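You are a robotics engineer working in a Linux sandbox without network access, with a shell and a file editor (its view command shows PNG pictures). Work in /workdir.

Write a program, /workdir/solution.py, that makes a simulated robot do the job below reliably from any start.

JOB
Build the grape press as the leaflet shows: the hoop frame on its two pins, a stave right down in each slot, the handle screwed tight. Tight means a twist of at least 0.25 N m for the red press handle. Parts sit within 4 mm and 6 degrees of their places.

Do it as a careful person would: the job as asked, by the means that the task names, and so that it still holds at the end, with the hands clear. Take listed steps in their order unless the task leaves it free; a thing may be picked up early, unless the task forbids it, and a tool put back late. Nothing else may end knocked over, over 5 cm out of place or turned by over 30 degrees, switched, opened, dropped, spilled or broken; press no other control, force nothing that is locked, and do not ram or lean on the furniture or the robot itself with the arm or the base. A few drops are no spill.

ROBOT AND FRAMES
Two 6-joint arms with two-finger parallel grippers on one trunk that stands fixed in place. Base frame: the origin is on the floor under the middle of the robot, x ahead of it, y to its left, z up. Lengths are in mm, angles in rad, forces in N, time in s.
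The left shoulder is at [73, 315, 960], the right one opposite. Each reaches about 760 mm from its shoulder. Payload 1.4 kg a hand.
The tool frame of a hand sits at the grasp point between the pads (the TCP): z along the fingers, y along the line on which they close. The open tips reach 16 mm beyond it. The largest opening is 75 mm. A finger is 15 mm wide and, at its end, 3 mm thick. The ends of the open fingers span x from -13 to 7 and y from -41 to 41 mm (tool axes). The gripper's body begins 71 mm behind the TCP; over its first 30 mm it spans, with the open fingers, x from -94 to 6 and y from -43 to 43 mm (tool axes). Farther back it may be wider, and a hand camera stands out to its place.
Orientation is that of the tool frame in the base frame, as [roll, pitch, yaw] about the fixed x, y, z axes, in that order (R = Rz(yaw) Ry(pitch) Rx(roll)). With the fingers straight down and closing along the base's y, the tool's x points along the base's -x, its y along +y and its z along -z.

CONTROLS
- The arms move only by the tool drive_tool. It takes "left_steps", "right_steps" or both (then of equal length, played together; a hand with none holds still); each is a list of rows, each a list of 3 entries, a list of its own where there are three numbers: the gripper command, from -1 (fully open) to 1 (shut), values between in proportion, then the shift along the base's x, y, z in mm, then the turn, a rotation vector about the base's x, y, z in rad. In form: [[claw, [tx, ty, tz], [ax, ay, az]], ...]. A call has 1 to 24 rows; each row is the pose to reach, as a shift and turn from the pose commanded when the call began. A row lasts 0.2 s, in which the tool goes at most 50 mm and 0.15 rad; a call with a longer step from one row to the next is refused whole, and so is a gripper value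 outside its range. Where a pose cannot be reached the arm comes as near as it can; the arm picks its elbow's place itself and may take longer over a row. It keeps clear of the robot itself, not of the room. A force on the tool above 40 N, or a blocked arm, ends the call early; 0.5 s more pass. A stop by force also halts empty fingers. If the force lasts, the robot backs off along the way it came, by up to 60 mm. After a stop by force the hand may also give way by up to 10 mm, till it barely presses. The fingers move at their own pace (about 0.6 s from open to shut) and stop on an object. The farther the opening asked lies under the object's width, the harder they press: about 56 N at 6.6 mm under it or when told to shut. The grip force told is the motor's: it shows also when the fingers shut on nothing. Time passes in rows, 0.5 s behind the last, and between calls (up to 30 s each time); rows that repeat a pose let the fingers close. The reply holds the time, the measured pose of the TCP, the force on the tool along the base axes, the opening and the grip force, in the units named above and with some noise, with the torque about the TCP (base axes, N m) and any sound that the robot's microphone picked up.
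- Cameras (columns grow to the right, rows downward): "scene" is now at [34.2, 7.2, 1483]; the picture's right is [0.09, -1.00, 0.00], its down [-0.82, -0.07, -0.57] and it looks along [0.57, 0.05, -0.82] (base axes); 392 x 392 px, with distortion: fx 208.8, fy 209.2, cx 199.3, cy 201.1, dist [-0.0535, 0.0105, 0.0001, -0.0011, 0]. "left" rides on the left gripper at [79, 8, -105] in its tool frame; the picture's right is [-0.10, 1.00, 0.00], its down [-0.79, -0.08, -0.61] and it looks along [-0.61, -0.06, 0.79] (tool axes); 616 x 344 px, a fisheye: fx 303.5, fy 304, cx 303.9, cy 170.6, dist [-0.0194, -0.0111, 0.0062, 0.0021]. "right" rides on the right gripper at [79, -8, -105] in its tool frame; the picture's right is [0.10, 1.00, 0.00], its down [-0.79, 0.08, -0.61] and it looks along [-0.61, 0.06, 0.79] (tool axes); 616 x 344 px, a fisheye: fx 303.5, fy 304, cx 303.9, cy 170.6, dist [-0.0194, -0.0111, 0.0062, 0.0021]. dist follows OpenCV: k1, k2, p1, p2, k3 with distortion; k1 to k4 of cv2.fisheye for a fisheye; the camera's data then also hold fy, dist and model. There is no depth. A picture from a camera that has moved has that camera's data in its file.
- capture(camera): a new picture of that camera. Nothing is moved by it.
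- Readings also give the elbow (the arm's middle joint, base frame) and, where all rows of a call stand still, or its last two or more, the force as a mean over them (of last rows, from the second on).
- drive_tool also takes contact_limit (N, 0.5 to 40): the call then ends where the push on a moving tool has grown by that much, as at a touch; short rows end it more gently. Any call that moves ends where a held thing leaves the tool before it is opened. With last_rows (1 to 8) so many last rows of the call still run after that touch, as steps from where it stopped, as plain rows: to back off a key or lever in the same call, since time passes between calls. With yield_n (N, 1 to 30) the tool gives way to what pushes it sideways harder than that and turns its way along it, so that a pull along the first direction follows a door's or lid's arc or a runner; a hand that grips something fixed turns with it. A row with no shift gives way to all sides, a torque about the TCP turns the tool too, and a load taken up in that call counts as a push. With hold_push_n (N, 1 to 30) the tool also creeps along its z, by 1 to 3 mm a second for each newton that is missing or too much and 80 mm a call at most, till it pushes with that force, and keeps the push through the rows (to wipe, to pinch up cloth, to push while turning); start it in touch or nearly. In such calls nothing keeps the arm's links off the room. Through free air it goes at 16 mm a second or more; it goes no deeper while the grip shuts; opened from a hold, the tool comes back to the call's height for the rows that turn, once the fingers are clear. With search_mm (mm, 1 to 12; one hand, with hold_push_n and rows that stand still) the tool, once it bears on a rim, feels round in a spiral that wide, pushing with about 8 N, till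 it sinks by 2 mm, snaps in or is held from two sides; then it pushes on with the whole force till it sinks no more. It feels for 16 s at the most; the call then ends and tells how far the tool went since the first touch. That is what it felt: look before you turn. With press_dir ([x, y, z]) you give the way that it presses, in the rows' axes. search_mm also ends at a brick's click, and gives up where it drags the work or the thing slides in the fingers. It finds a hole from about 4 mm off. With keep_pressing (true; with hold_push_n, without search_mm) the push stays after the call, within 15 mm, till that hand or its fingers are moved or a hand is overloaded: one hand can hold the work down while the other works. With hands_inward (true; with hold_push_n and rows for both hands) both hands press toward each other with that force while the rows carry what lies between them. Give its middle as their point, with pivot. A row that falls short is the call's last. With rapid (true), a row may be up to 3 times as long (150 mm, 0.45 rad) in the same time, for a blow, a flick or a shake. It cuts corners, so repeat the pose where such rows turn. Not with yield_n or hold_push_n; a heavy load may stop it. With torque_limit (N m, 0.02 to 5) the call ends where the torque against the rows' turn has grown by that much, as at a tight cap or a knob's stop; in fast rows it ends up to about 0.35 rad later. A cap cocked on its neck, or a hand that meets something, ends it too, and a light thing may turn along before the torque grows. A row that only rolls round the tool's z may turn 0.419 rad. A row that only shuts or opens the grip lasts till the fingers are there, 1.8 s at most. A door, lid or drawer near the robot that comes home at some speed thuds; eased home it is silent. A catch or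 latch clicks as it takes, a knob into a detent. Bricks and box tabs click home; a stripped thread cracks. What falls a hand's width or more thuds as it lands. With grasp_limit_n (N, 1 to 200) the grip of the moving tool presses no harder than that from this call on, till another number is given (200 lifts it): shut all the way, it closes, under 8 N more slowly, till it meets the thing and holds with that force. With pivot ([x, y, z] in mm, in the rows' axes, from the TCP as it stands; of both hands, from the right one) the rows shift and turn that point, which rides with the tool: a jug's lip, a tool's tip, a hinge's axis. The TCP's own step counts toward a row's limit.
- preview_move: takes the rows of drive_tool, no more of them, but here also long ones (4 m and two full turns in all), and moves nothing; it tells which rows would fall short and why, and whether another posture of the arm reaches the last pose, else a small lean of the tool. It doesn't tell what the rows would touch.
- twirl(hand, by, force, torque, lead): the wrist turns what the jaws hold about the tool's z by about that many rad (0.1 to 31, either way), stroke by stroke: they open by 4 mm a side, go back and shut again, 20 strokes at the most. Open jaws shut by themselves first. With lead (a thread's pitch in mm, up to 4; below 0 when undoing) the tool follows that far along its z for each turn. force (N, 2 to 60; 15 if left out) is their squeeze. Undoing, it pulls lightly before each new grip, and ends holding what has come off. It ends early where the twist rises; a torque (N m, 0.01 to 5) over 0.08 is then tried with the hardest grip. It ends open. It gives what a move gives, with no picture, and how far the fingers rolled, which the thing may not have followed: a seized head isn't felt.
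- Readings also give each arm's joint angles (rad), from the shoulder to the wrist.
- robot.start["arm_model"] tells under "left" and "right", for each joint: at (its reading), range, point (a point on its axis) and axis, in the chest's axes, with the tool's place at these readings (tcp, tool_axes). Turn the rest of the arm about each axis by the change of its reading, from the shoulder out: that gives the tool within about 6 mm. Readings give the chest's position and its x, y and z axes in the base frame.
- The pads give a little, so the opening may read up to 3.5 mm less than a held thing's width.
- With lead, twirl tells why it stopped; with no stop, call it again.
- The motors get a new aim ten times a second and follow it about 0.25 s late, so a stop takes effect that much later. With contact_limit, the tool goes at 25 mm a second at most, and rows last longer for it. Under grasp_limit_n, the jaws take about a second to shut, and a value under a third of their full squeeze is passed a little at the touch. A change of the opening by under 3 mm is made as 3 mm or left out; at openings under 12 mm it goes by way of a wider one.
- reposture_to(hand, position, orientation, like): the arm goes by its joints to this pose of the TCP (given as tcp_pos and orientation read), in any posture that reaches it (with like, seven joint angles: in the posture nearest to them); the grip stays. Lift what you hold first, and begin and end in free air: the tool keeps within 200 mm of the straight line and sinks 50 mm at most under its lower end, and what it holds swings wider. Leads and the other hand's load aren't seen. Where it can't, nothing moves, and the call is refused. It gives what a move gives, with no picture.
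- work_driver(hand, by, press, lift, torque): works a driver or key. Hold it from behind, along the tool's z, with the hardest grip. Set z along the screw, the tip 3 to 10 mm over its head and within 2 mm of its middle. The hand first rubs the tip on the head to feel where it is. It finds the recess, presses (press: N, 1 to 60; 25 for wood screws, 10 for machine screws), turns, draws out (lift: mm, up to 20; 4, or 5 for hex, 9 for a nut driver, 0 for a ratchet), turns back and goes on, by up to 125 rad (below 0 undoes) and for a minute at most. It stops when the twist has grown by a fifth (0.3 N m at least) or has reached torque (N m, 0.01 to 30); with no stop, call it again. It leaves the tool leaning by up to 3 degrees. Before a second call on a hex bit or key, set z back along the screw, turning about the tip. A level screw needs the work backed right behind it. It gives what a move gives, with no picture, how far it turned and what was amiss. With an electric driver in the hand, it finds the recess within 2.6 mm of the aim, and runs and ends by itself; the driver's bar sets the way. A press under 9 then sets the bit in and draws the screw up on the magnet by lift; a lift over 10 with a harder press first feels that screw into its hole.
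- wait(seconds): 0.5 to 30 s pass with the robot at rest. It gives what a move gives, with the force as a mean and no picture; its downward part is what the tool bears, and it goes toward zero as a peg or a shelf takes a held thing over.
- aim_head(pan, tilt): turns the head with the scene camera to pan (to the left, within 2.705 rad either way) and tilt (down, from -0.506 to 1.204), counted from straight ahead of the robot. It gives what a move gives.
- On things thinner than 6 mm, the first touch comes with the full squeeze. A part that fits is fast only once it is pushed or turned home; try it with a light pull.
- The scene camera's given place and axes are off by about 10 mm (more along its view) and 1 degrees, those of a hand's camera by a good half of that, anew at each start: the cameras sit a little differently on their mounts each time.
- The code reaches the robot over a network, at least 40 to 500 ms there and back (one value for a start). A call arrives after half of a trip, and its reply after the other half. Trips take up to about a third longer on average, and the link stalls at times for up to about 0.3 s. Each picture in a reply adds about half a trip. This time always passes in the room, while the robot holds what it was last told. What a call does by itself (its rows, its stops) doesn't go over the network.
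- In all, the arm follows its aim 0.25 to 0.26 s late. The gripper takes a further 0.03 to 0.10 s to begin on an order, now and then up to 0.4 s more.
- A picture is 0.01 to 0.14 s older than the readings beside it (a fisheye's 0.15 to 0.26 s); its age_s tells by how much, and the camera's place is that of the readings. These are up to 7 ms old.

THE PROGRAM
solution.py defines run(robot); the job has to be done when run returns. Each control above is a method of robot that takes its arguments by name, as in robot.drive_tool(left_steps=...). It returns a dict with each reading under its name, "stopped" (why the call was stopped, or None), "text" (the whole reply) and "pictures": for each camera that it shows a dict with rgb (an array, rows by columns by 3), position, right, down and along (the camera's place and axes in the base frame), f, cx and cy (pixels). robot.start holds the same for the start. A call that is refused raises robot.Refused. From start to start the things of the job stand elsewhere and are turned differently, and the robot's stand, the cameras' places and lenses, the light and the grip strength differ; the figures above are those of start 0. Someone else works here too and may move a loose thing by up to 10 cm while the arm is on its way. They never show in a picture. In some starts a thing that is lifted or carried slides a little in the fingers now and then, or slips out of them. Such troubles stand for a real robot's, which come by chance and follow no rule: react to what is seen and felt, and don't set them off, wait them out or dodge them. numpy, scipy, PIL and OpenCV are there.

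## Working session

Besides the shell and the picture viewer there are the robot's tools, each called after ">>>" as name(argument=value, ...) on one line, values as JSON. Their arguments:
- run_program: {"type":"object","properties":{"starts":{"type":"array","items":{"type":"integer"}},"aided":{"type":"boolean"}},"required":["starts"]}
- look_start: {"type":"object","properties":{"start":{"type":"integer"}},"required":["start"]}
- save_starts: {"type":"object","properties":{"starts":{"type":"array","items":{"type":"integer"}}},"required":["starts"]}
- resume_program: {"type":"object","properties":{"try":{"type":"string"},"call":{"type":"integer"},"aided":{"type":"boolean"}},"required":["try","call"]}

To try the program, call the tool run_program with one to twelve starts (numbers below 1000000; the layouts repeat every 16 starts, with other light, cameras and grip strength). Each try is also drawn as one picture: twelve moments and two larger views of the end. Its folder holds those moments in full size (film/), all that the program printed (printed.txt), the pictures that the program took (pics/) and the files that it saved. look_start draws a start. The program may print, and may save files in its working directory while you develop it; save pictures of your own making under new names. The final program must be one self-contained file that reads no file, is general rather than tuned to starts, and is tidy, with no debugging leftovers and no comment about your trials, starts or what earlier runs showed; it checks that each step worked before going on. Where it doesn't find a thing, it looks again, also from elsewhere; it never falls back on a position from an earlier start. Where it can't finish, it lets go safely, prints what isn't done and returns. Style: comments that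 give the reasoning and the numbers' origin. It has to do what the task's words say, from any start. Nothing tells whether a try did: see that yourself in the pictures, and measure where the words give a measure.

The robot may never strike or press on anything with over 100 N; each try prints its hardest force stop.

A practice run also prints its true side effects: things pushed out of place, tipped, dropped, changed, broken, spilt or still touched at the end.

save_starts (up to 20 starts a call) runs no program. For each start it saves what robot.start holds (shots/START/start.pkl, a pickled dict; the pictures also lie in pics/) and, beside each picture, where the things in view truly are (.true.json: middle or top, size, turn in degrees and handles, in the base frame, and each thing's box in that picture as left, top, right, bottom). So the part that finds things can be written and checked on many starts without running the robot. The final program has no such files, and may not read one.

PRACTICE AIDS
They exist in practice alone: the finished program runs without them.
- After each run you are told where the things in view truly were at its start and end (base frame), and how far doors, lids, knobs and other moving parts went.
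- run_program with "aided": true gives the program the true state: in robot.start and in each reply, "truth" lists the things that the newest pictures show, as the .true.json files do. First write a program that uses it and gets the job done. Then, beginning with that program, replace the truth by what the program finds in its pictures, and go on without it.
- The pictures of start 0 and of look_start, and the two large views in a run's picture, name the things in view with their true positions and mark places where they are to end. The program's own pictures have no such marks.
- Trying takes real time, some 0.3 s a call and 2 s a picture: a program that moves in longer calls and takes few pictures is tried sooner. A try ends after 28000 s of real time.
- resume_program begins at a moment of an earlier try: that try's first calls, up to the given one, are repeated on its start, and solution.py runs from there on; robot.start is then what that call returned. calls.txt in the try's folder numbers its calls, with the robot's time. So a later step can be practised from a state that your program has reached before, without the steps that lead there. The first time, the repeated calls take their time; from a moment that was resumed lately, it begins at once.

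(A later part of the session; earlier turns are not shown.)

>>> run_program(starts=[249,252,253,254,255,256,257,258,259,260,261,262])

```text
start 249: the program ran to its end; ended at 1635 s after 701 calls; force stops 0; side effects: none; picture: runs/078_start249/film.png
truly, at the start (base frame, mm): grape press base middle [409.0, -409.0, 830.0], turned -135.0 degrees; steel strainer middle [376.0, -654.0, 751.0], turned 42.0 degrees; round pressing board middle [282.0, -786.0, 755.0], turned 148.0 degrees; pressing block middle [252.0, -551.0, 749.0], turned 120.0 degrees; pressing block middle [122.0, -516.0, 749.0], turned 8.0 degrees; pressing block middle [253.0, -324.0, 749.0], turned -141.0 degrees; brass thrust collar middle [183.0, -636.0, 751.0], turned -36.0 degrees; slotted hoop frame middle [642.0, -267.0, 782.0], turned -152.0 degrees; oak stave middle [588.0, -17.0, 802.0], turned -132.0 degrees; oak stave middle [560.0, -49.0, 802.0], turned -132.0 degrees; oak stave middle [532.0, -80.0, 802.0], turned -132.0 degrees; oak stave middle [504.0, -111.0, 802.0], turned -132.0 degrees; oak stave middle [476.0, -142.0, 802.0], turned -132.0 degrees; oak stave middle [448.0, -174.0, 802.0], turned -132.0 degrees; oak stave middle [627.0, -52.0, 802.0], turned -132.0 degrees; oak stave middle [599.0, -83.0, 802.0], turned -132.0 degrees
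truly, at the end (base frame, mm): grape press base middle [410.0, -409.0, 830.0], turned -135.0 degrees; steel strainer middle [417.0, -417.0, 785.0], turned 76.0 degrees; round pressing board middle [417.0, -416.0, 811.0], turned -155.0 degrees; pressing block middle [417.0, -418.0, 853.0], turned 136.0 degrees; pressing block middle [418.0, -419.0, 871.0], turned 48.0 degrees; pressing block middle [417.0, -418.0, 835.0], turned 46.0 degrees; brass thrust collar middle [417.0, -418.0, 891.0], turned 17.0 degrees; slotted hoop frame middle [417.0, -417.0, 816.0], turned 45.0 degrees; oak stave middle [370.0, -465.0, 832.0], turned 135.0 degrees; oak stave middle [400.0, -482.0, 832.0], turned 166.0 degrees; oak stave middle [466.0, -465.0, 832.0], turned -135.0 degrees; oak stave middle [483.0, -399.0, 832.0], turned 105.0 degrees; oak stave middle [435.0, -351.0, 832.0], turned 165.0 degrees; oak stave middle [352.0, -399.0, 832.0], turned -105.0 degrees; oak stave middle [370.0, -369.0, 832.0], turned -135.0 degrees; oak stave middle [484.0, -434.0, 832.0], turned -105.0 degrees
The press is built.

start 252: the program ran to its end; ended at 1507 s after 785 calls; force stops 0; side effects: none; picture: runs/078_start252/film.png
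truly, at the start (base frame, mm): grape press base middle [476.0, -50.0, 830.0], turned -90.0 degrees; steel strainer middle [555.0, -268.0, 751.0], turned -88.0 degrees; round pressing board middle [640.0, -463.0, 755.0], turned -24.0 degrees; pressing block middle [659.0, -28.0, 749.0], turned -63.0 degrees; pressing block middle [394.0, -265.0, 749.0], turned -115.0 degrees; pressing block middle [308.0, -72.0, 749.0], turned 93.0 degrees; brass thrust collar middle [678.0, -342.0, 751.0], turned -121.0 degrees; slotted hoop frame middle [554.0, 218.0, 782.0], turned -93.0 degrees; oak stave middle [354.0, 343.0, 802.0], turned -95.0 degrees; oak stave middle [350.0, 302.0, 802.0], turned -95.0 degrees; oak stave middle [347.0, 260.0, 802.0], turned -95.0 degrees; oak stave middle [343.0, 218.0, 802.0], turned -95.0 degrees; oak stave middle [340.0, 176.0, 802.0], turned -95.0 degrees; oak stave middle [336.0, 134.0, 802.0], turned -95.0 degrees; oak stave middle [405.0, 339.0, 802.0], turned -95.0 degrees; oak stave middle [402.0, 297.0, 802.0], turned -95.0 degrees
truly, at the end (base frame, mm): grape press base middle [414.0, -37.0, 830.0], turned -93.0 degrees; round pressing board middle [424.0, -38.0, 811.0], turned 24.0 degrees; pressing block middle [424.0, -37.0, 871.0], turned -92.0 degrees; pressing block middle [424.0, -38.0, 835.0], turned -96.0 degrees; pressing block middle [423.0, -37.0, 853.0], turned -6.0 degrees; brass thrust collar middle [423.0, -37.0, 891.0], turned -72.0 degrees; slotted hoop frame middle [424.0, -37.0, 816.0], turned 87.0 degrees; oak stave middle [420.0, -105.0, 832.0], turned 177.0 degrees; oak stave middle [481.0, -75.0, 832.0], turned -123.0 degrees; oak stave middle [485.0, -7.0, 832.0], turned -63.0 degrees; oak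 stave middle [428.0, 30.0, 832.0], turned 177.0 degrees; oak stave middle [367.0, 0.0, 832.0], turned -123.0 degrees; oak stave middle [364.0, -68.0, 832.0], turned -63.0 degrees; oak stave middle [455.0, -98.0, 832.0], turned -153.0 degrees; oak stave middle [492.0, -41.0, 832.0], turned -93.0 degrees; oak stave middle [461.0, 20.0, 832.0], turned -33.0 degrees
The press is built.

start 253: the program ran to its end; ended at 1266 s after 663 calls; force stops 0; side effects: none; picture: runs/078_start253/film.png
truly, at the start (base frame, mm): grape press base middle [530.0, 59.0, 830.0], turned -93.0 degrees; steel strainer middle [606.0, -188.0, 751.0], turned 96.0 degrees; round pressing board middle [595.0, -357.0, 755.0], turned -180.0 degrees; pressing block middle [483.0, -143.0, 749.0], turned -92.0 degrees; pressing block middle [396.0, -157.0, 749.0], turned -73.0 degrees; pressing block middle [313.0, -83.0, 749.0], turned -95.0 degrees; brass thrust collar middle [355.0, -254.0, 751.0], turned 13.0 degrees; slotted hoop frame middle [565.0, 329.0, 782.0], turned -91.0 degrees; oak stave middle [321.0, 440.0, 802.0], turned -87.0 degrees; oak stave middle [324.0, 398.0, 802.0], turned -87.0 degrees; oak stave middle [326.0, 356.0, 802.0], turned -87.0 degrees; oak stave middle [328.0, 314.0, 802.0], turned -87.0 degrees; oak stave middle [331.0, 272.0, 802.0], turned -87.0 degrees; oak stave middle [333.0, 230.0, 802.0], turned -87.0 degrees; oak stave middle [373.0, 443.0, 802.0], turned -87.0 degrees; oak stave middle [375.0, 401.0, 802.0], turned -87.0 degrees
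truly, at the end (base frame, mm): grape press base middle [443.0, 45.0, 830.0], turned -89.0 degrees; steel strainer middle [453.0, 45.0, 785.0], turned 132.0 degrees; round pressing board middle [453.0, 45.0, 811.0], turned -134.0 degrees; pressing block middle [453.0, 44.0, 853.0], turned -179.0 degrees; pressing block middle [454.0, 46.0, 871.0], turned -89.0 degrees; pressing block middle [455.0, 46.0, 835.0], turned -90.0 degrees; brass thrust collar middle [455.0, 44.0, 891.0], turned 54.0 degrees; slotted hoop frame middle [454.0, 45.0, 816.0], turned 91.0 degrees; oak stave middle [455.0, -23.0, 832.0], turned -179.0 degrees; oak stave middle [513.0, 12.0, 832.0], turned -119.0 degrees; oak stave middle [512.0, 80.0, 832.0], turned 121.0 degrees; oak stave middle [453.0, 113.0, 832.0], turned -179.0 degrees; oak stave middle [395.0, 78.0, 832.0], turned -119.0 degrees; oak stave middle [396.0, 9.0, 832.0], turned -59.0 degrees; oak stave middle [489.0, -13.0, 832.0], turned -149.0 degrees; oak stave middle [522.0, 46.0, 832.0], turned -89.0 degrees
The press is built.

start 254: the program ran to its end; ended at 585 s after 271 calls; force stops 0; side effects: none; picture: runs/078_start254/film.png
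truly, at the start (base frame, mm): grape press base middle [432.0, 37.0, 830.0], turned -93.0 degrees; steel strainer middle [542.0, -160.0, 751.0], turned -82.0 degrees; round pressing board middle [545.0, -349.0, 755.0], turned -174.0 degrees; pressing block middle [409.0, -160.0, 749.0], turned -84.0 degrees; pressing block middle [321.0, -154.0, 749.0], turned -82.0 degrees; pressing block middle [402.0, -280.0, 749.0], turned -168.0 degrees; brass thrust collar middle [361.0, -407.0, 751.0], turned -58.0 degrees; slotted hoop frame middle [501.0, 317.0, 782.0], turned -92.0 degrees; oak stave middle [263.0, 455.0, 802.0], turned -77.0 degrees; oak stave middle [272.0, 414.0, 802.0], turned -77.0 degrees; oak stave middle [281.0, 374.0, 802.0], turned -77.0 degrees; oak stave middle [291.0, 333.0, 802.0], turned -77.0 degrees; oak stave middle [300.0, 292.0, 802.0], turned -77.0 degrees; oak stave middle [309.0, 251.0, 802.0], turned -77.0 degrees; oak stave middle [314.0, 467.0, 802.0], turned -77.0 degrees; oak stave middle [323.0, 426.0, 802.0], turned -77.0 degrees
truly, at the end (base frame, mm): grape press base middle [432.0, 37.0, 830.0], turned -93.0 degrees; round pressing board middle [443.0, 36.0, 811.0], turned -121.0 degrees; pressing block middle [443.0, 36.0, 835.0], turned -90.0 degrees; pressing block middle [442.0, 37.0, 853.0], turned 1.0 degrees; pressing block middle [442.0, 36.0, 871.0], turned -92.0 degrees; brass thrust collar middle [361.0, -407.0, 751.0], turned -58.0 degrees; slotted hoop frame middle [442.0, 37.0, 816.0], turned -93.0 degrees; oak stave middle [263.0, 455.0, 802.0], turned -77.0 degrees; oak stave middle [272.0, 414.0, 802.0], turned -77.0 degrees; oak stave middle [281.0, 374.0, 802.0], turned -77.0 degrees; oak stave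 middle [291.0, 333.0, 802.0], turned -77.0 degrees; oak stave middle [300.0, 292.0, 802.0], turned -77.0 degrees; oak stave middle [309.0, 251.0, 802.0], turned -77.0 degrees; oak stave middle [314.0, 467.0, 802.0], turned -77.0 degrees; oak stave middle [323.0, 426.0, 802.0], turned -77.0 degrees; oak stave middle [332.0, 385.0, 802.0], turned -77.0 degrees
UNFORESEEN
blocks in line: 'NoneType' object has no attribute 'local'
UNFORESEEN
blocks in line: 'NoneType' object has no attribute 'local'
UNFORESEEN
blocks in line: 'NoneType' object has no attribute 'local'
UNFORESEEN
blocks in line: 'NoneType' object has no attribute 'local'
UNFORESEEN
blocks in line: 'NoneType' object has no attribute 'local'
UNFORESEEN
blocks in line: 'NoneType' object has no attribute 'local'
UNFORESEEN
blocks in line: 'NoneType' object has no attribute 'local'
UNFORESEEN
blocks in line: 'NoneType' object has no attribute 'local'
ments): job.withdraw(); raise RuntimeError('gave up ' + name)
                                                               ^^^^^^^^^^^^^^^^^^^^^^^^^^^^^^^^^^^^^
RuntimeError: gave up blocks in line

start 255: the program ran to its end; ended at 1281 s after 683 calls; force stops 0; side effects: none; picture: runs/078_start255/film.png
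truly, at the start (base frame, mm): grape press base middle [520.0, 97.0, 830.0], turned -96.0 degrees; steel strainer middle [633.0, -109.0, 751.0], turned -96.0 degrees; round pressing board middle [665.0, -349.0, 755.0], turned 72.0 degrees; pressing block middle [552.0, -234.0, 749.0], turned -172.0 degrees; pressing block middle [496.0, -93.0, 749.0], turned -127.0 degrees; pressing block middle [389.0, -116.0, 749.0], turned -73.0 degrees; brass thrust collar middle [386.0, -243.0, 751.0], turned 110.0 degrees; slotted hoop frame middle [605.0, 374.0, 782.0], turned -96.0 degrees; oak stave middle [385.0, 529.0, 802.0], turned -88.0 degrees; oak stave middle [387.0, 487.0, 802.0], turned -88.0 degrees; oak stave middle [388.0, 445.0, 802.0], turned -88.0 degrees; oak stave middle [389.0, 403.0, 802.0], turned -88.0 degrees; oak stave middle [390.0, 361.0, 802.0], turned -88.0 degrees; oak stave middle [391.0, 319.0, 802.0], turned -88.0 degrees; oak stave middle [437.0, 530.0, 802.0], turned -88.0 degrees; oak stave middle [439.0, 488.0, 802.0], turned -88.0 degrees
truly, at the end (base frame, mm): grape press base middle [446.0, 84.0, 830.0], turned -95.0 degrees; round pressing board middle [456.0, 82.0, 811.0], turned 120.0 degrees; pressing block middle [458.0, 84.0, 871.0], turned -93.0 degrees; pressing block middle [457.0, 84.0, 835.0], turned -95.0 degrees; pressing block middle [458.0, 84.0, 853.0], turned -5.0 degrees; brass thrust collar middle [456.0, 82.0, 891.0], turned 146.0 degrees; slotted hoop frame middle [457.0, 84.0, 816.0], turned -96.0 degrees; oak stave middle [451.0, 16.0, 832.0], turned 174.0 degrees; oak stave middle [513.0, 45.0, 832.0], turned -126.0 degrees; oak stave middle [519.0, 112.0, 832.0], turned -66.0 degrees; oak stave middle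 [464.0, 152.0, 832.0], turned 174.0 degrees; oak stave middle [402.0, 123.0, 832.0], turned -126.0 degrees; oak stave middle [395.0, 56.0, 832.0], turned -66.0 degrees; oak stave middle [485.0, 22.0, 832.0], turned -156.0 degrees; oak stave middle [525.0, 77.0, 832.0], turned -96.0 degrees; oak stave middle [497.0, 139.0, 832.0], turned 144.0 degrees
The press is built.

start 256: the program ran to its end; ended at 1477 s after 742 calls; force stops 0; side effects: none; picture: runs/078_start256/film.png
truly, at the start (base frame, mm): grape press base middle [635.0, 61.0, 830.0], turned -88.0 degrees; steel strainer middle [707.0, -171.0, 751.0], turned -100.0 degrees; round pressing board middle [751.0, -352.0, 755.0], turned 110.0 degrees; pressing block middle [510.0, -376.0, 749.0], turned 18.0 degrees; pressing block middle [412.0, 48.0, 749.0], turned -118.0 degrees; pressing block middle [496.0, -135.0, 749.0], turned 86.0 degrees; brass thrust collar middle [557.0, -173.0, 751.0], turned 102.0 degrees; slotted hoop frame middle [629.0, 327.0, 782.0], turned -104.0 degrees; oak stave middle [435.0, 449.0, 802.0], turned -93.0 degrees; oak stave middle [432.0, 407.0, 802.0], turned -93.0 degrees; oak stave middle [430.0, 365.0, 802.0], turned -93.0 degrees; oak stave middle [428.0, 323.0, 802.0], turned -93.0 degrees; oak stave middle [425.0, 281.0, 802.0], turned -93.0 degrees; oak stave middle [423.0, 239.0, 802.0], turned -93.0 degrees; oak stave middle [487.0, 446.0, 802.0], turned -93.0 degrees; oak stave middle [484.0, 404.0, 802.0], turned -93.0 degrees
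truly, at the end (base frame, mm): grape press base middle [489.0, 61.0, 830.0], turned -88.0 degrees; round pressing board middle [499.0, 60.0, 811.0], turned 146.0 degrees; pressing block middle [499.0, 62.0, 853.0], turned 2.0 degrees; pressing block middle [499.0, 62.0, 871.0], turned -87.0 degrees; pressing block middle [499.0, 61.0, 835.0], turned 92.0 degrees; brass thrust collar middle [499.0, 61.0, 891.0], turned 126.0 degrees; slotted hoop frame middle [500.0, 61.0, 816.0], turned -88.0 degrees; oak stave middle [502.0, -6.0, 832.0], turned -178.0 degrees; oak stave middle [560.0, 30.0, 832.0], turned -118.0 degrees; oak stave middle [557.0, 98.0, 832.0], turned -58.0 degrees; oak stave middle [498.0, 129.0, 832.0], turned -178.0 degrees; oak stave middle [440.0, 93.0, 832.0], turned -118.0 degrees; oak stave middle [442.0, 25.0, 832.0], turned -58.0 degrees; oak stave middle [536.0, 4.0, 832.0], turned -148.0 degrees; oak stave middle [568.0, 64.0, 832.0], turned -88.0 degrees; oak stave middle [532.0, 122.0, 832.0], turned 152.0 degrees
The press is built.

start 257: the program ran to its end; ended at 1739 s after 823 calls; force stops 0; side effects: none; picture: runs/078_start257/film.png
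truly, at the start (base frame, mm): grape press base middle [658.0, 88.0, 830.0], turned -86.0 degrees; steel strainer middle [754.0, -110.0, 751.0], turned -83.0 degrees; round pressing board middle [732.0, -276.0, 755.0], turned -52.0 degrees; pressing block middle [621.0, -101.0, 749.0], turned -72.0 degrees; pressing block middle [521.0, -101.0, 749.0], turned -100.0 degrees; pressing block middle [456.0, -93.0, 749.0], turned 81.0 degrees; brass thrust collar middle [569.0, -322.0, 751.0], turned -170.0 degrees; slotted hoop frame middle [694.0, 389.0, 782.0], turned -69.0 degrees; oak stave middle [468.0, 490.0, 802.0], turned -86.0 degrees; oak stave middle [471.0, 448.0, 802.0], turned -86.0 degrees; oak stave middle [474.0, 406.0, 802.0], turned -86.0 degrees; oak stave middle [477.0, 364.0, 802.0], turned -86.0 degrees; oak stave middle [480.0, 322.0, 802.0], turned -86.0 degrees; oak stave middle [483.0, 280.0, 802.0], turned -86.0 degrees; oak stave middle [519.0, 493.0, 802.0], turned -86.0 degrees; oak stave middle [523.0, 452.0, 802.0], turned -86.0 degrees
truly, at the end (base frame, mm): grape press base middle [536.0, 102.0, 830.0], turned -87.0 degrees; steel strainer middle [546.0, 102.0, 785.0], turned -70.0 degrees; round pressing board middle [546.0, 103.0, 811.0], turned 5.0 degrees; pressing block middle [548.0, 103.0, 871.0], turned -87.0 degrees; pressing block middle [548.0, 103.0, 835.0], turned 93.0 degrees; pressing block middle [547.0, 102.0, 853.0], turned -178.0 degrees; brass thrust collar middle [546.0, 103.0, 891.0], turned -116.0 degrees; slotted hoop frame middle [547.0, 103.0, 816.0], turned -87.0 degrees; oak stave middle [551.0, 35.0, 832.0], turned -177.0 degrees; oak stave middle [607.0, 72.0, 832.0], turned -117.0 degrees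; oak stave middle [604.0, 140.0, 832.0], turned -57.0 degrees; oak stave middle [578.0, 163.0, 832.0], turned 153.0 degrees; oak stave middle [486.0, 134.0, 832.0], turned -117.0 degrees; oak stave middle [490.0, 66.0, 832.0], turned -57.0 degrees; oak stave middle [584.0, 46.0, 832.0], turned -147.0 degrees; oak stave middle [615.0, 106.0, 832.0], turned -87.0 degrees
frame: left hand out of reach, approached as far as the arm can: row 1 (row 1: the arm can't take that pose from this posture; short by 0.0 mm and 0.07 rad)
The press is built.

start 258: the program ran to its end; ended at 1446 s after 721 calls; force stops 0; side effects: none; picture: runs/078_start258/film.png
truly, at the start (base frame, mm): grape press base middle [494.0, 52.0, 830.0], turned -96.0 degrees; steel strainer middle [563.0, -190.0, 751.0], turned -117.0 degrees; round pressing board middle [544.0, -385.0, 755.0], turned 178.0 degrees; pressing block middle [306.0, 70.0, 749.0], turned -83.0 degrees; pressing block middle [443.0, -150.0, 749.0], turned -101.0 degrees; pressing block middle [308.0, -155.0, 749.0], turned -89.0 degrees; brass thrust collar middle [406.0, -384.0, 751.0], turned -57.0 degrees; slotted hoop frame middle [544.0, 310.0, 782.0], turned -98.0 degrees; oak stave middle [340.0, 461.0, 802.0], turned -92.0 degrees; oak stave middle [338.0, 419.0, 802.0], turned -92.0 degrees; oak stave middle [337.0, 377.0, 802.0], turned -92.0 degrees; oak stave middle [335.0, 335.0, 802.0], turned -92.0 degrees; oak stave middle [334.0, 293.0, 802.0], turned -92.0 degrees; oak stave middle [332.0, 251.0, 802.0], turned -92.0 degrees; oak stave middle [392.0, 459.0, 802.0], turned -92.0 degrees; oak stave middle [390.0, 417.0, 802.0], turned -92.0 degrees
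truly, at the end (base frame, mm): grape press base middle [420.0, 41.0, 830.0], turned -93.0 degrees; round pressing board middle [430.0, 40.0, 811.0], turned -130.0 degrees; pressing block middle [432.0, 39.0, 871.0], turned -90.0 degrees; pressing block middle [432.0, 41.0, 835.0], turned -92.0 degrees; pressing block middle [431.0, 39.0, 853.0], turned -3.0 degrees; brass thrust collar middle [432.0, 39.0, 891.0], turned -5.0 degrees; slotted hoop frame middle [430.0, 41.0, 816.0], turned -93.0 degrees; oak stave middle [428.0, -27.0, 832.0], turned 177.0 degrees; oak stave middle [487.0, 4.0, 832.0], turned -123.0 degrees; oak stave middle [491.0, 72.0, 832.0], turned 117.0 degrees; oak stave middle [434.0, 109.0, 832.0], turned 177.0 degrees; oak stave middle [374.0, 77.0, 832.0], turned -123.0 degrees; oak stave middle [370.0, 10.0, 832.0], turned -63.0 degrees; oak stave middle [462.0, -20.0, 832.0], turned -153.0 degrees; oak stave middle [498.0, 37.0, 832.0], turned -92.0 degrees; oak stave middle [467.0, 98.0, 832.0], turned 148.0 degrees
block 2: stopped in row 6 (left hand): the held thing left the tool; the commanded pose is now the measured one
block 3: stopped in row 6 (left hand): the held thing left the tool; the commanded pose is now the measured one
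The press is built.

start 259: the program ran to its end; ended at 1415 s after 746 calls; force stops 0; side effects: none; picture: runs/078_start259/film.png
truly, at the start (base frame, mm): grape press base middle [573.0, 50.0, 830.0], turned -92.0 degrees; steel strainer middle [632.0, -168.0, 751.0], turned -90.0 degrees; round pressing board middle [674.0, -317.0, 755.0], turned -89.0 degrees; pressing block middle [736.0, -188.0, 749.0], turned -96.0 degrees; pressing block middle [544.0, -409.0, 749.0], turned -111.0 degrees; pressing block middle [455.0, -247.0, 749.0], turned -3.0 degrees; brass thrust collar middle [522.0, -111.0, 751.0], turned -147.0 degrees; slotted hoop frame middle [664.0, 348.0, 782.0], turned -75.0 degrees; oak stave middle [413.0, 473.0, 802.0], turned -85.0 degrees; oak stave middle [417.0, 431.0, 802.0], turned -85.0 degrees; oak stave middle [420.0, 390.0, 802.0], turned -85.0 degrees; oak stave middle [424.0, 348.0, 802.0], turned -85.0 degrees; oak stave middle [427.0, 306.0, 802.0], turned -85.0 degrees; oak stave middle [431.0, 264.0, 802.0], turned -85.0 degrees; oak stave middle [465.0, 478.0, 802.0], turned -85.0 degrees; oak stave middle [469.0, 436.0, 802.0], turned -85.0 degrees
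truly, at the end (base frame, mm): grape press base middle [489.0, 50.0, 830.0], turned -93.0 degrees; round pressing board middle [501.0, 50.0, 811.0], turned -50.0 degrees; pressing block middle [501.0, 49.0, 871.0], turned -93.0 degrees; pressing block middle [501.0, 50.0, 853.0], turned 175.0 degrees; pressing block middle [499.0, 51.0, 835.0], turned 86.0 degrees; brass thrust collar middle [501.0, 51.0, 891.0], turned -123.0 degrees; slotted hoop frame middle [500.0, 50.0, 816.0], turned 87.0 degrees; oak stave middle [496.0, -17.0, 832.0], turned 177.0 degrees; oak stave middle [556.0, 13.0, 832.0], turned -123.0 degrees; oak stave middle [560.0, 81.0, 832.0], turned -63.0 degrees; oak stave middle [503.0, 118.0, 832.0], turned 177.0 degrees; oak stave middle [443.0, 87.0, 832.0], turned -123.0 degrees; oak stave middle [440.0, 19.0, 832.0], turned -63.0 degrees; oak stave middle [530.0, -10.0, 832.0], turned -153.0 degrees; oak stave middle [567.0, 47.0, 832.0], turned -94.0 degrees; oak stave middle [537.0, 107.0, 832.0], turned 147.0 degrees
The press is built.

start 260: the program ran to its end; ended at 1376 s after 645 calls; force stops 0; side effects: none; picture: runs/078_start260/film.png
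truly, at the start (base frame, mm): grape press base middle [486.0, 107.0, 830.0], turned -86.0 degrees; steel strainer middle [620.0, -127.0, 751.0], turned -91.0 degrees; round pressing board middle [624.0, -309.0, 755.0], turned -78.0 degrees; pressing block middle [452.0, -318.0, 749.0], turned -40.0 degrees; pressing block middle [426.0, -90.0, 749.0], turned -104.0 degrees; pressing block middle [343.0, -77.0, 749.0], turned -91.0 degrees; brass thrust collar middle [427.0, -196.0, 751.0], turned 65.0 degrees; slotted hoop frame middle [503.0, 393.0, 782.0], turned -92.0 degrees; oak stave middle [321.0, 510.0, 802.0], turned -90.0 degrees; oak stave middle [321.0, 468.0, 802.0], turned -90.0 degrees; oak stave middle [321.0, 426.0, 802.0], turned -90.0 degrees; oak stave middle [321.0, 384.0, 802.0], turned -90.0 degrees; oak stave middle [321.0, 342.0, 802.0], turned -90.0 degrees; oak stave middle [321.0, 300.0, 802.0], turned -90.0 degrees; oak stave middle [373.0, 510.0, 802.0], turned -90.0 degrees; oak stave middle [373.0, 468.0, 802.0], turned -90.0 degrees
truly, at the end (base frame, mm): grape press base middle [409.0, 89.0, 830.0], turned -84.0 degrees; steel strainer middle [419.0, 90.0, 785.0], turned -63.0 degrees; round pressing board middle [419.0, 90.0, 811.0], turned -28.0 degrees; pressing block middle [421.0, 92.0, 871.0], turned 97.0 degrees; pressing block middle [419.0, 91.0, 835.0], turned -84.0 degrees; pressing block middle [419.0, 91.0, 853.0], turned 6.0 degrees; brass thrust collar middle [421.0, 90.0, 891.0], turned 97.0 degrees; slotted hoop frame middle [420.0, 91.0, 816.0], turned -84.0 degrees; oak stave middle [426.0, 23.0, 832.0], turned -174.0 degrees; oak stave middle [482.0, 63.0, 832.0], turned -114.0 degrees; oak stave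 middle [475.0, 131.0, 832.0], turned 126.0 degrees; oak stave middle [413.0, 158.0, 832.0], turned -174.0 degrees; oak stave middle [358.0, 118.0, 832.0], turned -114.0 degrees; oak stave middle [365.0, 51.0, 832.0], turned -54.0 degrees; oak stave middle [459.0, 35.0, 832.0], turned -144.0 degrees; oak stave middle [487.0, 98.0, 832.0], turned -84.0 degrees
The press is built.

start 261: the program ran to its end; ended at 1469 s after 765 calls; force stops 0; side effects: none; picture: runs/078_start261/film.png
truly, at the start (base frame, mm): grape press base middle [570.0, 1.0, 830.0], turned -180.0 degrees; steel strainer middle [619.0, -247.0, 751.0], turned 168.0 degrees; round pressing board middle [706.0, -440.0, 755.0], turned 52.0 degrees; pressing block middle [517.0, -194.0, 749.0], turned -92.0 degrees; pressing block middle [452.0, -208.0, 749.0], turned -85.0 degrees; pressing block middle [367.0, -199.0, 749.0], turned -76.0 degrees; brass thrust collar middle [408.0, -81.0, 751.0], turned 113.0 degrees; slotted hoop frame middle [604.0, 275.0, 782.0], turned -79.0 degrees; oak stave middle [417.0, 380.0, 802.0], turned -91.0 degrees; oak stave middle [417.0, 338.0, 802.0], turned -91.0 degrees; oak stave middle [417.0, 296.0, 802.0], turned -91.0 degrees; oak stave middle [416.0, 254.0, 802.0], turned -91.0 degrees; oak stave middle [416.0, 212.0, 802.0], turned -91.0 degrees; oak stave middle [415.0, 170.0, 802.0], turned -91.0 degrees; oak stave middle [469.0, 380.0, 802.0], turned -91.0 degrees; oak stave middle [469.0, 338.0, 802.0], turned -91.0 degrees
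truly, at the end (base frame, mm): grape press base middle [443.0, -7.0, 830.0], turned 178.0 degrees; steel strainer middle [442.0, -18.0, 785.0], turned -158.0 degrees; round pressing board middle [442.0, -17.0, 811.0], turned 103.0 degrees; pressing block middle [444.0, -19.0, 871.0], turned 179.0 degrees; pressing block middle [444.0, -18.0, 835.0], turned 179.0 degrees; pressing block middle [442.0, -18.0, 853.0], turned -91.0 degrees; brass thrust collar middle [444.0, -19.0, 891.0], turned 107.0 degrees; slotted hoop frame middle [443.0, -18.0, 816.0], turned -2.0 degrees; oak stave middle [375.0, -15.0, 832.0], turned -92.0 degrees; oak stave middle [406.0, -75.0, 832.0], turned 147.0 degrees; oak stave middle [474.0, -78.0, 832.0], turned -152.0 degrees; oak stave middle [510.0, -21.0, 832.0], turned -92.0 degrees; oak stave middle [479.0, 40.0, 832.0], turned -32.0 degrees; oak stave middle [411.0, 43.0, 832.0], turned -152.0 degrees; oak stave middle [382.0, -49.0, 832.0], turned 118.0 degrees; oak stave middle [439.0, -85.0, 832.0], turned 178.0 degrees
The press is built.

start 262: the program ran to its end; ended at 1493 s after 752 calls; force stops 0; side effects: none; picture: runs/078_start262/film.png
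truly, at the start (base frame, mm): grape press base middle [479.0, 3.0, 830.0], turned -87.0 degrees; steel strainer middle [622.0, -216.0, 751.0], turned -93.0 degrees; round pressing board middle [600.0, -350.0, 755.0], turned -90.0 degrees; pressing block middle [745.0, -374.0, 749.0], turned 125.0 degrees; pressing block middle [382.0, -182.0, 749.0], turned -94.0 degrees; pressing block middle [448.0, -310.0, 749.0], turned -82.0 degrees; brass thrust collar middle [515.0, -209.0, 751.0], turned 67.0 degrees; slotted hoop frame middle [566.0, 287.0, 782.0], turned -96.0 degrees; oak stave middle [371.0, 402.0, 802.0], turned -90.0 degrees; oak stave middle [371.0, 360.0, 802.0], turned -90.0 degrees; oak stave middle [371.0, 318.0, 802.0], turned -90.0 degrees; oak stave middle [371.0, 276.0, 802.0], turned -90.0 degrees; oak stave middle [371.0, 234.0, 802.0], turned -90.0 degrees; oak stave middle [371.0, 192.0, 802.0], turned -90.0 degrees; oak stave middle [423.0, 402.0, 802.0], turned -90.0 degrees; oak stave middle [423.0, 360.0, 802.0], turned -90.0 degrees
truly, at the end (base frame, mm): grape press base middle [445.0, 10.0, 830.0], turned -92.0 degrees; steel strainer middle [455.0, 10.0, 785.0], turned -71.0 degrees; round pressing board middle [456.0, 11.0, 811.0], turned -38.0 degrees; pressing block middle [456.0, 8.0, 871.0], turned -91.0 degrees; pressing block middle [456.0, 9.0, 835.0], turned -94.0 degrees; pressing block middle [455.0, 9.0, 853.0], turned -1.0 degrees; brass thrust collar middle [456.0, 8.0, 891.0], turned 86.0 degrees; slotted hoop frame middle [456.0, 10.0, 816.0], turned -92.0 degrees; oak stave middle [453.0, -58.0, 832.0], turned 178.0 degrees; oak stave middle [514.0, -25.0, 832.0], turned -121.0 degrees; oak stave middle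 [516.0, 42.0, 832.0], turned -62.0 degrees; oak stave middle [458.0, 78.0, 832.0], turned 178.0 degrees; oak stave middle [398.0, 46.0, 832.0], turned -122.0 degrees; oak stave middle [396.0, -21.0, 832.0], turned -62.0 degrees; oak stave middle [488.0, -49.0, 832.0], turned -152.0 degrees; oak stave middle [524.0, 8.0, 832.0], turned -92.0 degrees
The press is built.
```

```bash
cd /workdir && wc -l src/*.py && tail -n 60 runs/078_start254/log.txt
```

```text
   181 src/a_geom.py
   466 src/b_vision.py
   206 src/c_parts.py
   218 src/d_arm.py
   450 src/e_world.py
   181 src/f_plan.py
   520 src/g_hands.py
   386 src/h_job.py
  2608 total
 546.5 c251 MISFIT block high 0.1 tilt 0.1 turn 0.7 xy [ 0.2 -0.2]
 546.5 c252 look 81 left hand:0.96(0.0) rack:0.78/902(0.5,0.1) !bloc:0.00/0(0.0,0.0)
 555.5 c254   settle left 2 at [381.4  73.7 983.7] miss [-0.7 -0.1 -0.9] [0.9 0.4 3.6] lag [-1.7 -1.3  4.9 -2.3  2.   4.3]
 555.5 c255 look 82 left hand:0.93(0.0) base:0.61/941(0.4,0.0) handl:0.90/145(0.1,0.0) bloc:0.79/152(0.4,0.1)
 555.5 c255 MISFIT block high 0.1 tilt 0.1 turn 0.7 xy [ 0.2 -0.2]
 555.5 c255 MISFIT block high -0.0 tilt 0.2 turn 3.8 xy [-0.2 -0.4]
 555.5 c256 look 83 left hand:0.93(0.0) base:0.60/1004(0.1,0.0) handl:0.92/145(0.0,0.0) bloc:0.78/91(0.6,0.3)
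 555.5 c256 MISFIT block high 0.0 tilt 0.2 turn 3.9 xy [-0.2 -0.5]
 555.5 c256 PRINT blocks in line: 'NoneType' object has no attribute 'local'
 555.5 c256 Traceback (most recent call last):
  File "solution.py", line 2594, in attempt
    step(*arguments)
    ~~~~^^^^^^^^^^^^
  File "solution.py", line 2410, in line_up
    offs[0] = self.turn_of(places[0])
              ~~~~~~~~~~~~^^^^^^^^^^^
  File "solution.py", line 2392, in turn_of
    self.world.put(block, spun(pose_of(place), misfit(block, place)[2]), self.base, doubt(0.6, 0.5, 0.3, 5.0))
                                               ~~~~~~^^^^^^^^^^^^^^
  File "solution.py", line 2704, in misfit
    r = _misfit(part, place); say('MISFIT', part.kind, 'high %.1f tilt %.1f turn %.1f' % (r[0], np.degrees(r[1]), np.degrees(r[2])), 'xy', (part.local - place.local)[:2, 3]); return r
  File "solution.py", line 2242, in misfit
    off = inv(place.local) @ part.local
                             ^^^^^^^^^^
AttributeError: 'NoneType' object has no attribute 'local'

 565.3 c260 look 84 scene rack:0.65/1846(0.1,0.0) base:0.65/1667(0.0,0.0) handl:0.83/150(0.1,0.0) coll:0.78/90(0.1,0.0)
 565.3 c260 MISFIT block high 0.1 tilt 0.1 turn 0.7 xy [ 0.2 -0.2]
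 565.3 c261 look 85 left hand:0.96(0.0) rack:0.78/903(0.3,0.0) !bloc:0.00/0(0.0,0.0)
 574.3 c263   settle left 2 at [381.7  73.3 983.8] miss [-0.9  0.3 -1. ] [-2.2  0.5 -4.3] lag [ 0.7 -4.6  9.1 -5.6 -3.7 -4. ]
 574.3 c264 look 86 left hand:0.95(0.0) base:0.60/946(0.5,0.0) handl:0.90/145(0.4,0.0) bloc:0.75/152(0.4,0.2)
 574.3 c264 MISFIT block high 0.2 tilt 0.1 turn 0.5 xy [ 0.2 -0.2]
 574.3 c264 MISFIT block high 0.0 tilt 0.2 turn 3.9 xy [-0.2 -0.5]
 574.3 c265 look 87 left hand:0.95(0.0) base:0.62/1009(0.2,0.0) handl:0.93/145(0.1,0.0) bloc:0.82/91(0.5,0.3)
 574.3 c265 MISFIT block high -0.0 tilt 0.2 turn 4.0 xy [-0.2 -0.3]
 574.3 c265 PRINT blocks in line: 'NoneType' object has no attribute 'local'
 574.3 c265 Traceback (most recent call last):
  File "solution.py", line 2594, in attempt
    step(*arguments)
    ~~~~^^^^^^^^^^^^
  File "solution.py", line 2410, in line_up
    offs[0] = self.turn_of(places[0])
              ~~~~~~~~~~~~^^^^^^^^^^^
  File "solution.py", line 2392, in turn_of
    self.world.put(block, spun(pose_of(place), misfit(block, place)[2]), self.base, doubt(0.6, 0.5, 0.3, 5.0))
                                               ~~~~~~^^^^^^^^^^^^^^
  File "solution.py", line 2704, in misfit
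    r = _misfit(part, place); say('MISFIT', part.kind, 'high %.1f tilt %.1f turn %.1f' % (r[0], np.degrees(r[1]), np.degrees(r[2])), 'xy', (part.local - place.local)[:2, 3]); return r
  File "solution.py", line 2242, in misfit
    off = inv(place.local) @ part.local
                             ^^^^^^^^^^
AttributeError: 'NoneType' object has no attribute 'local'

 584.1 c268 Traceback (most recent call last):
  File "solution.py", line 2760, in dev_run
    if not job.attempt(name, step, arguments): job.withdraw(); raise RuntimeError('gave up ' + name)
                                                               ^^^^^^^^^^^^^^^^^^^^^^^^^^^^^^^^^^^^^
RuntimeError: gave up blocks in line

 584.1 c268 ===== FAIL
```

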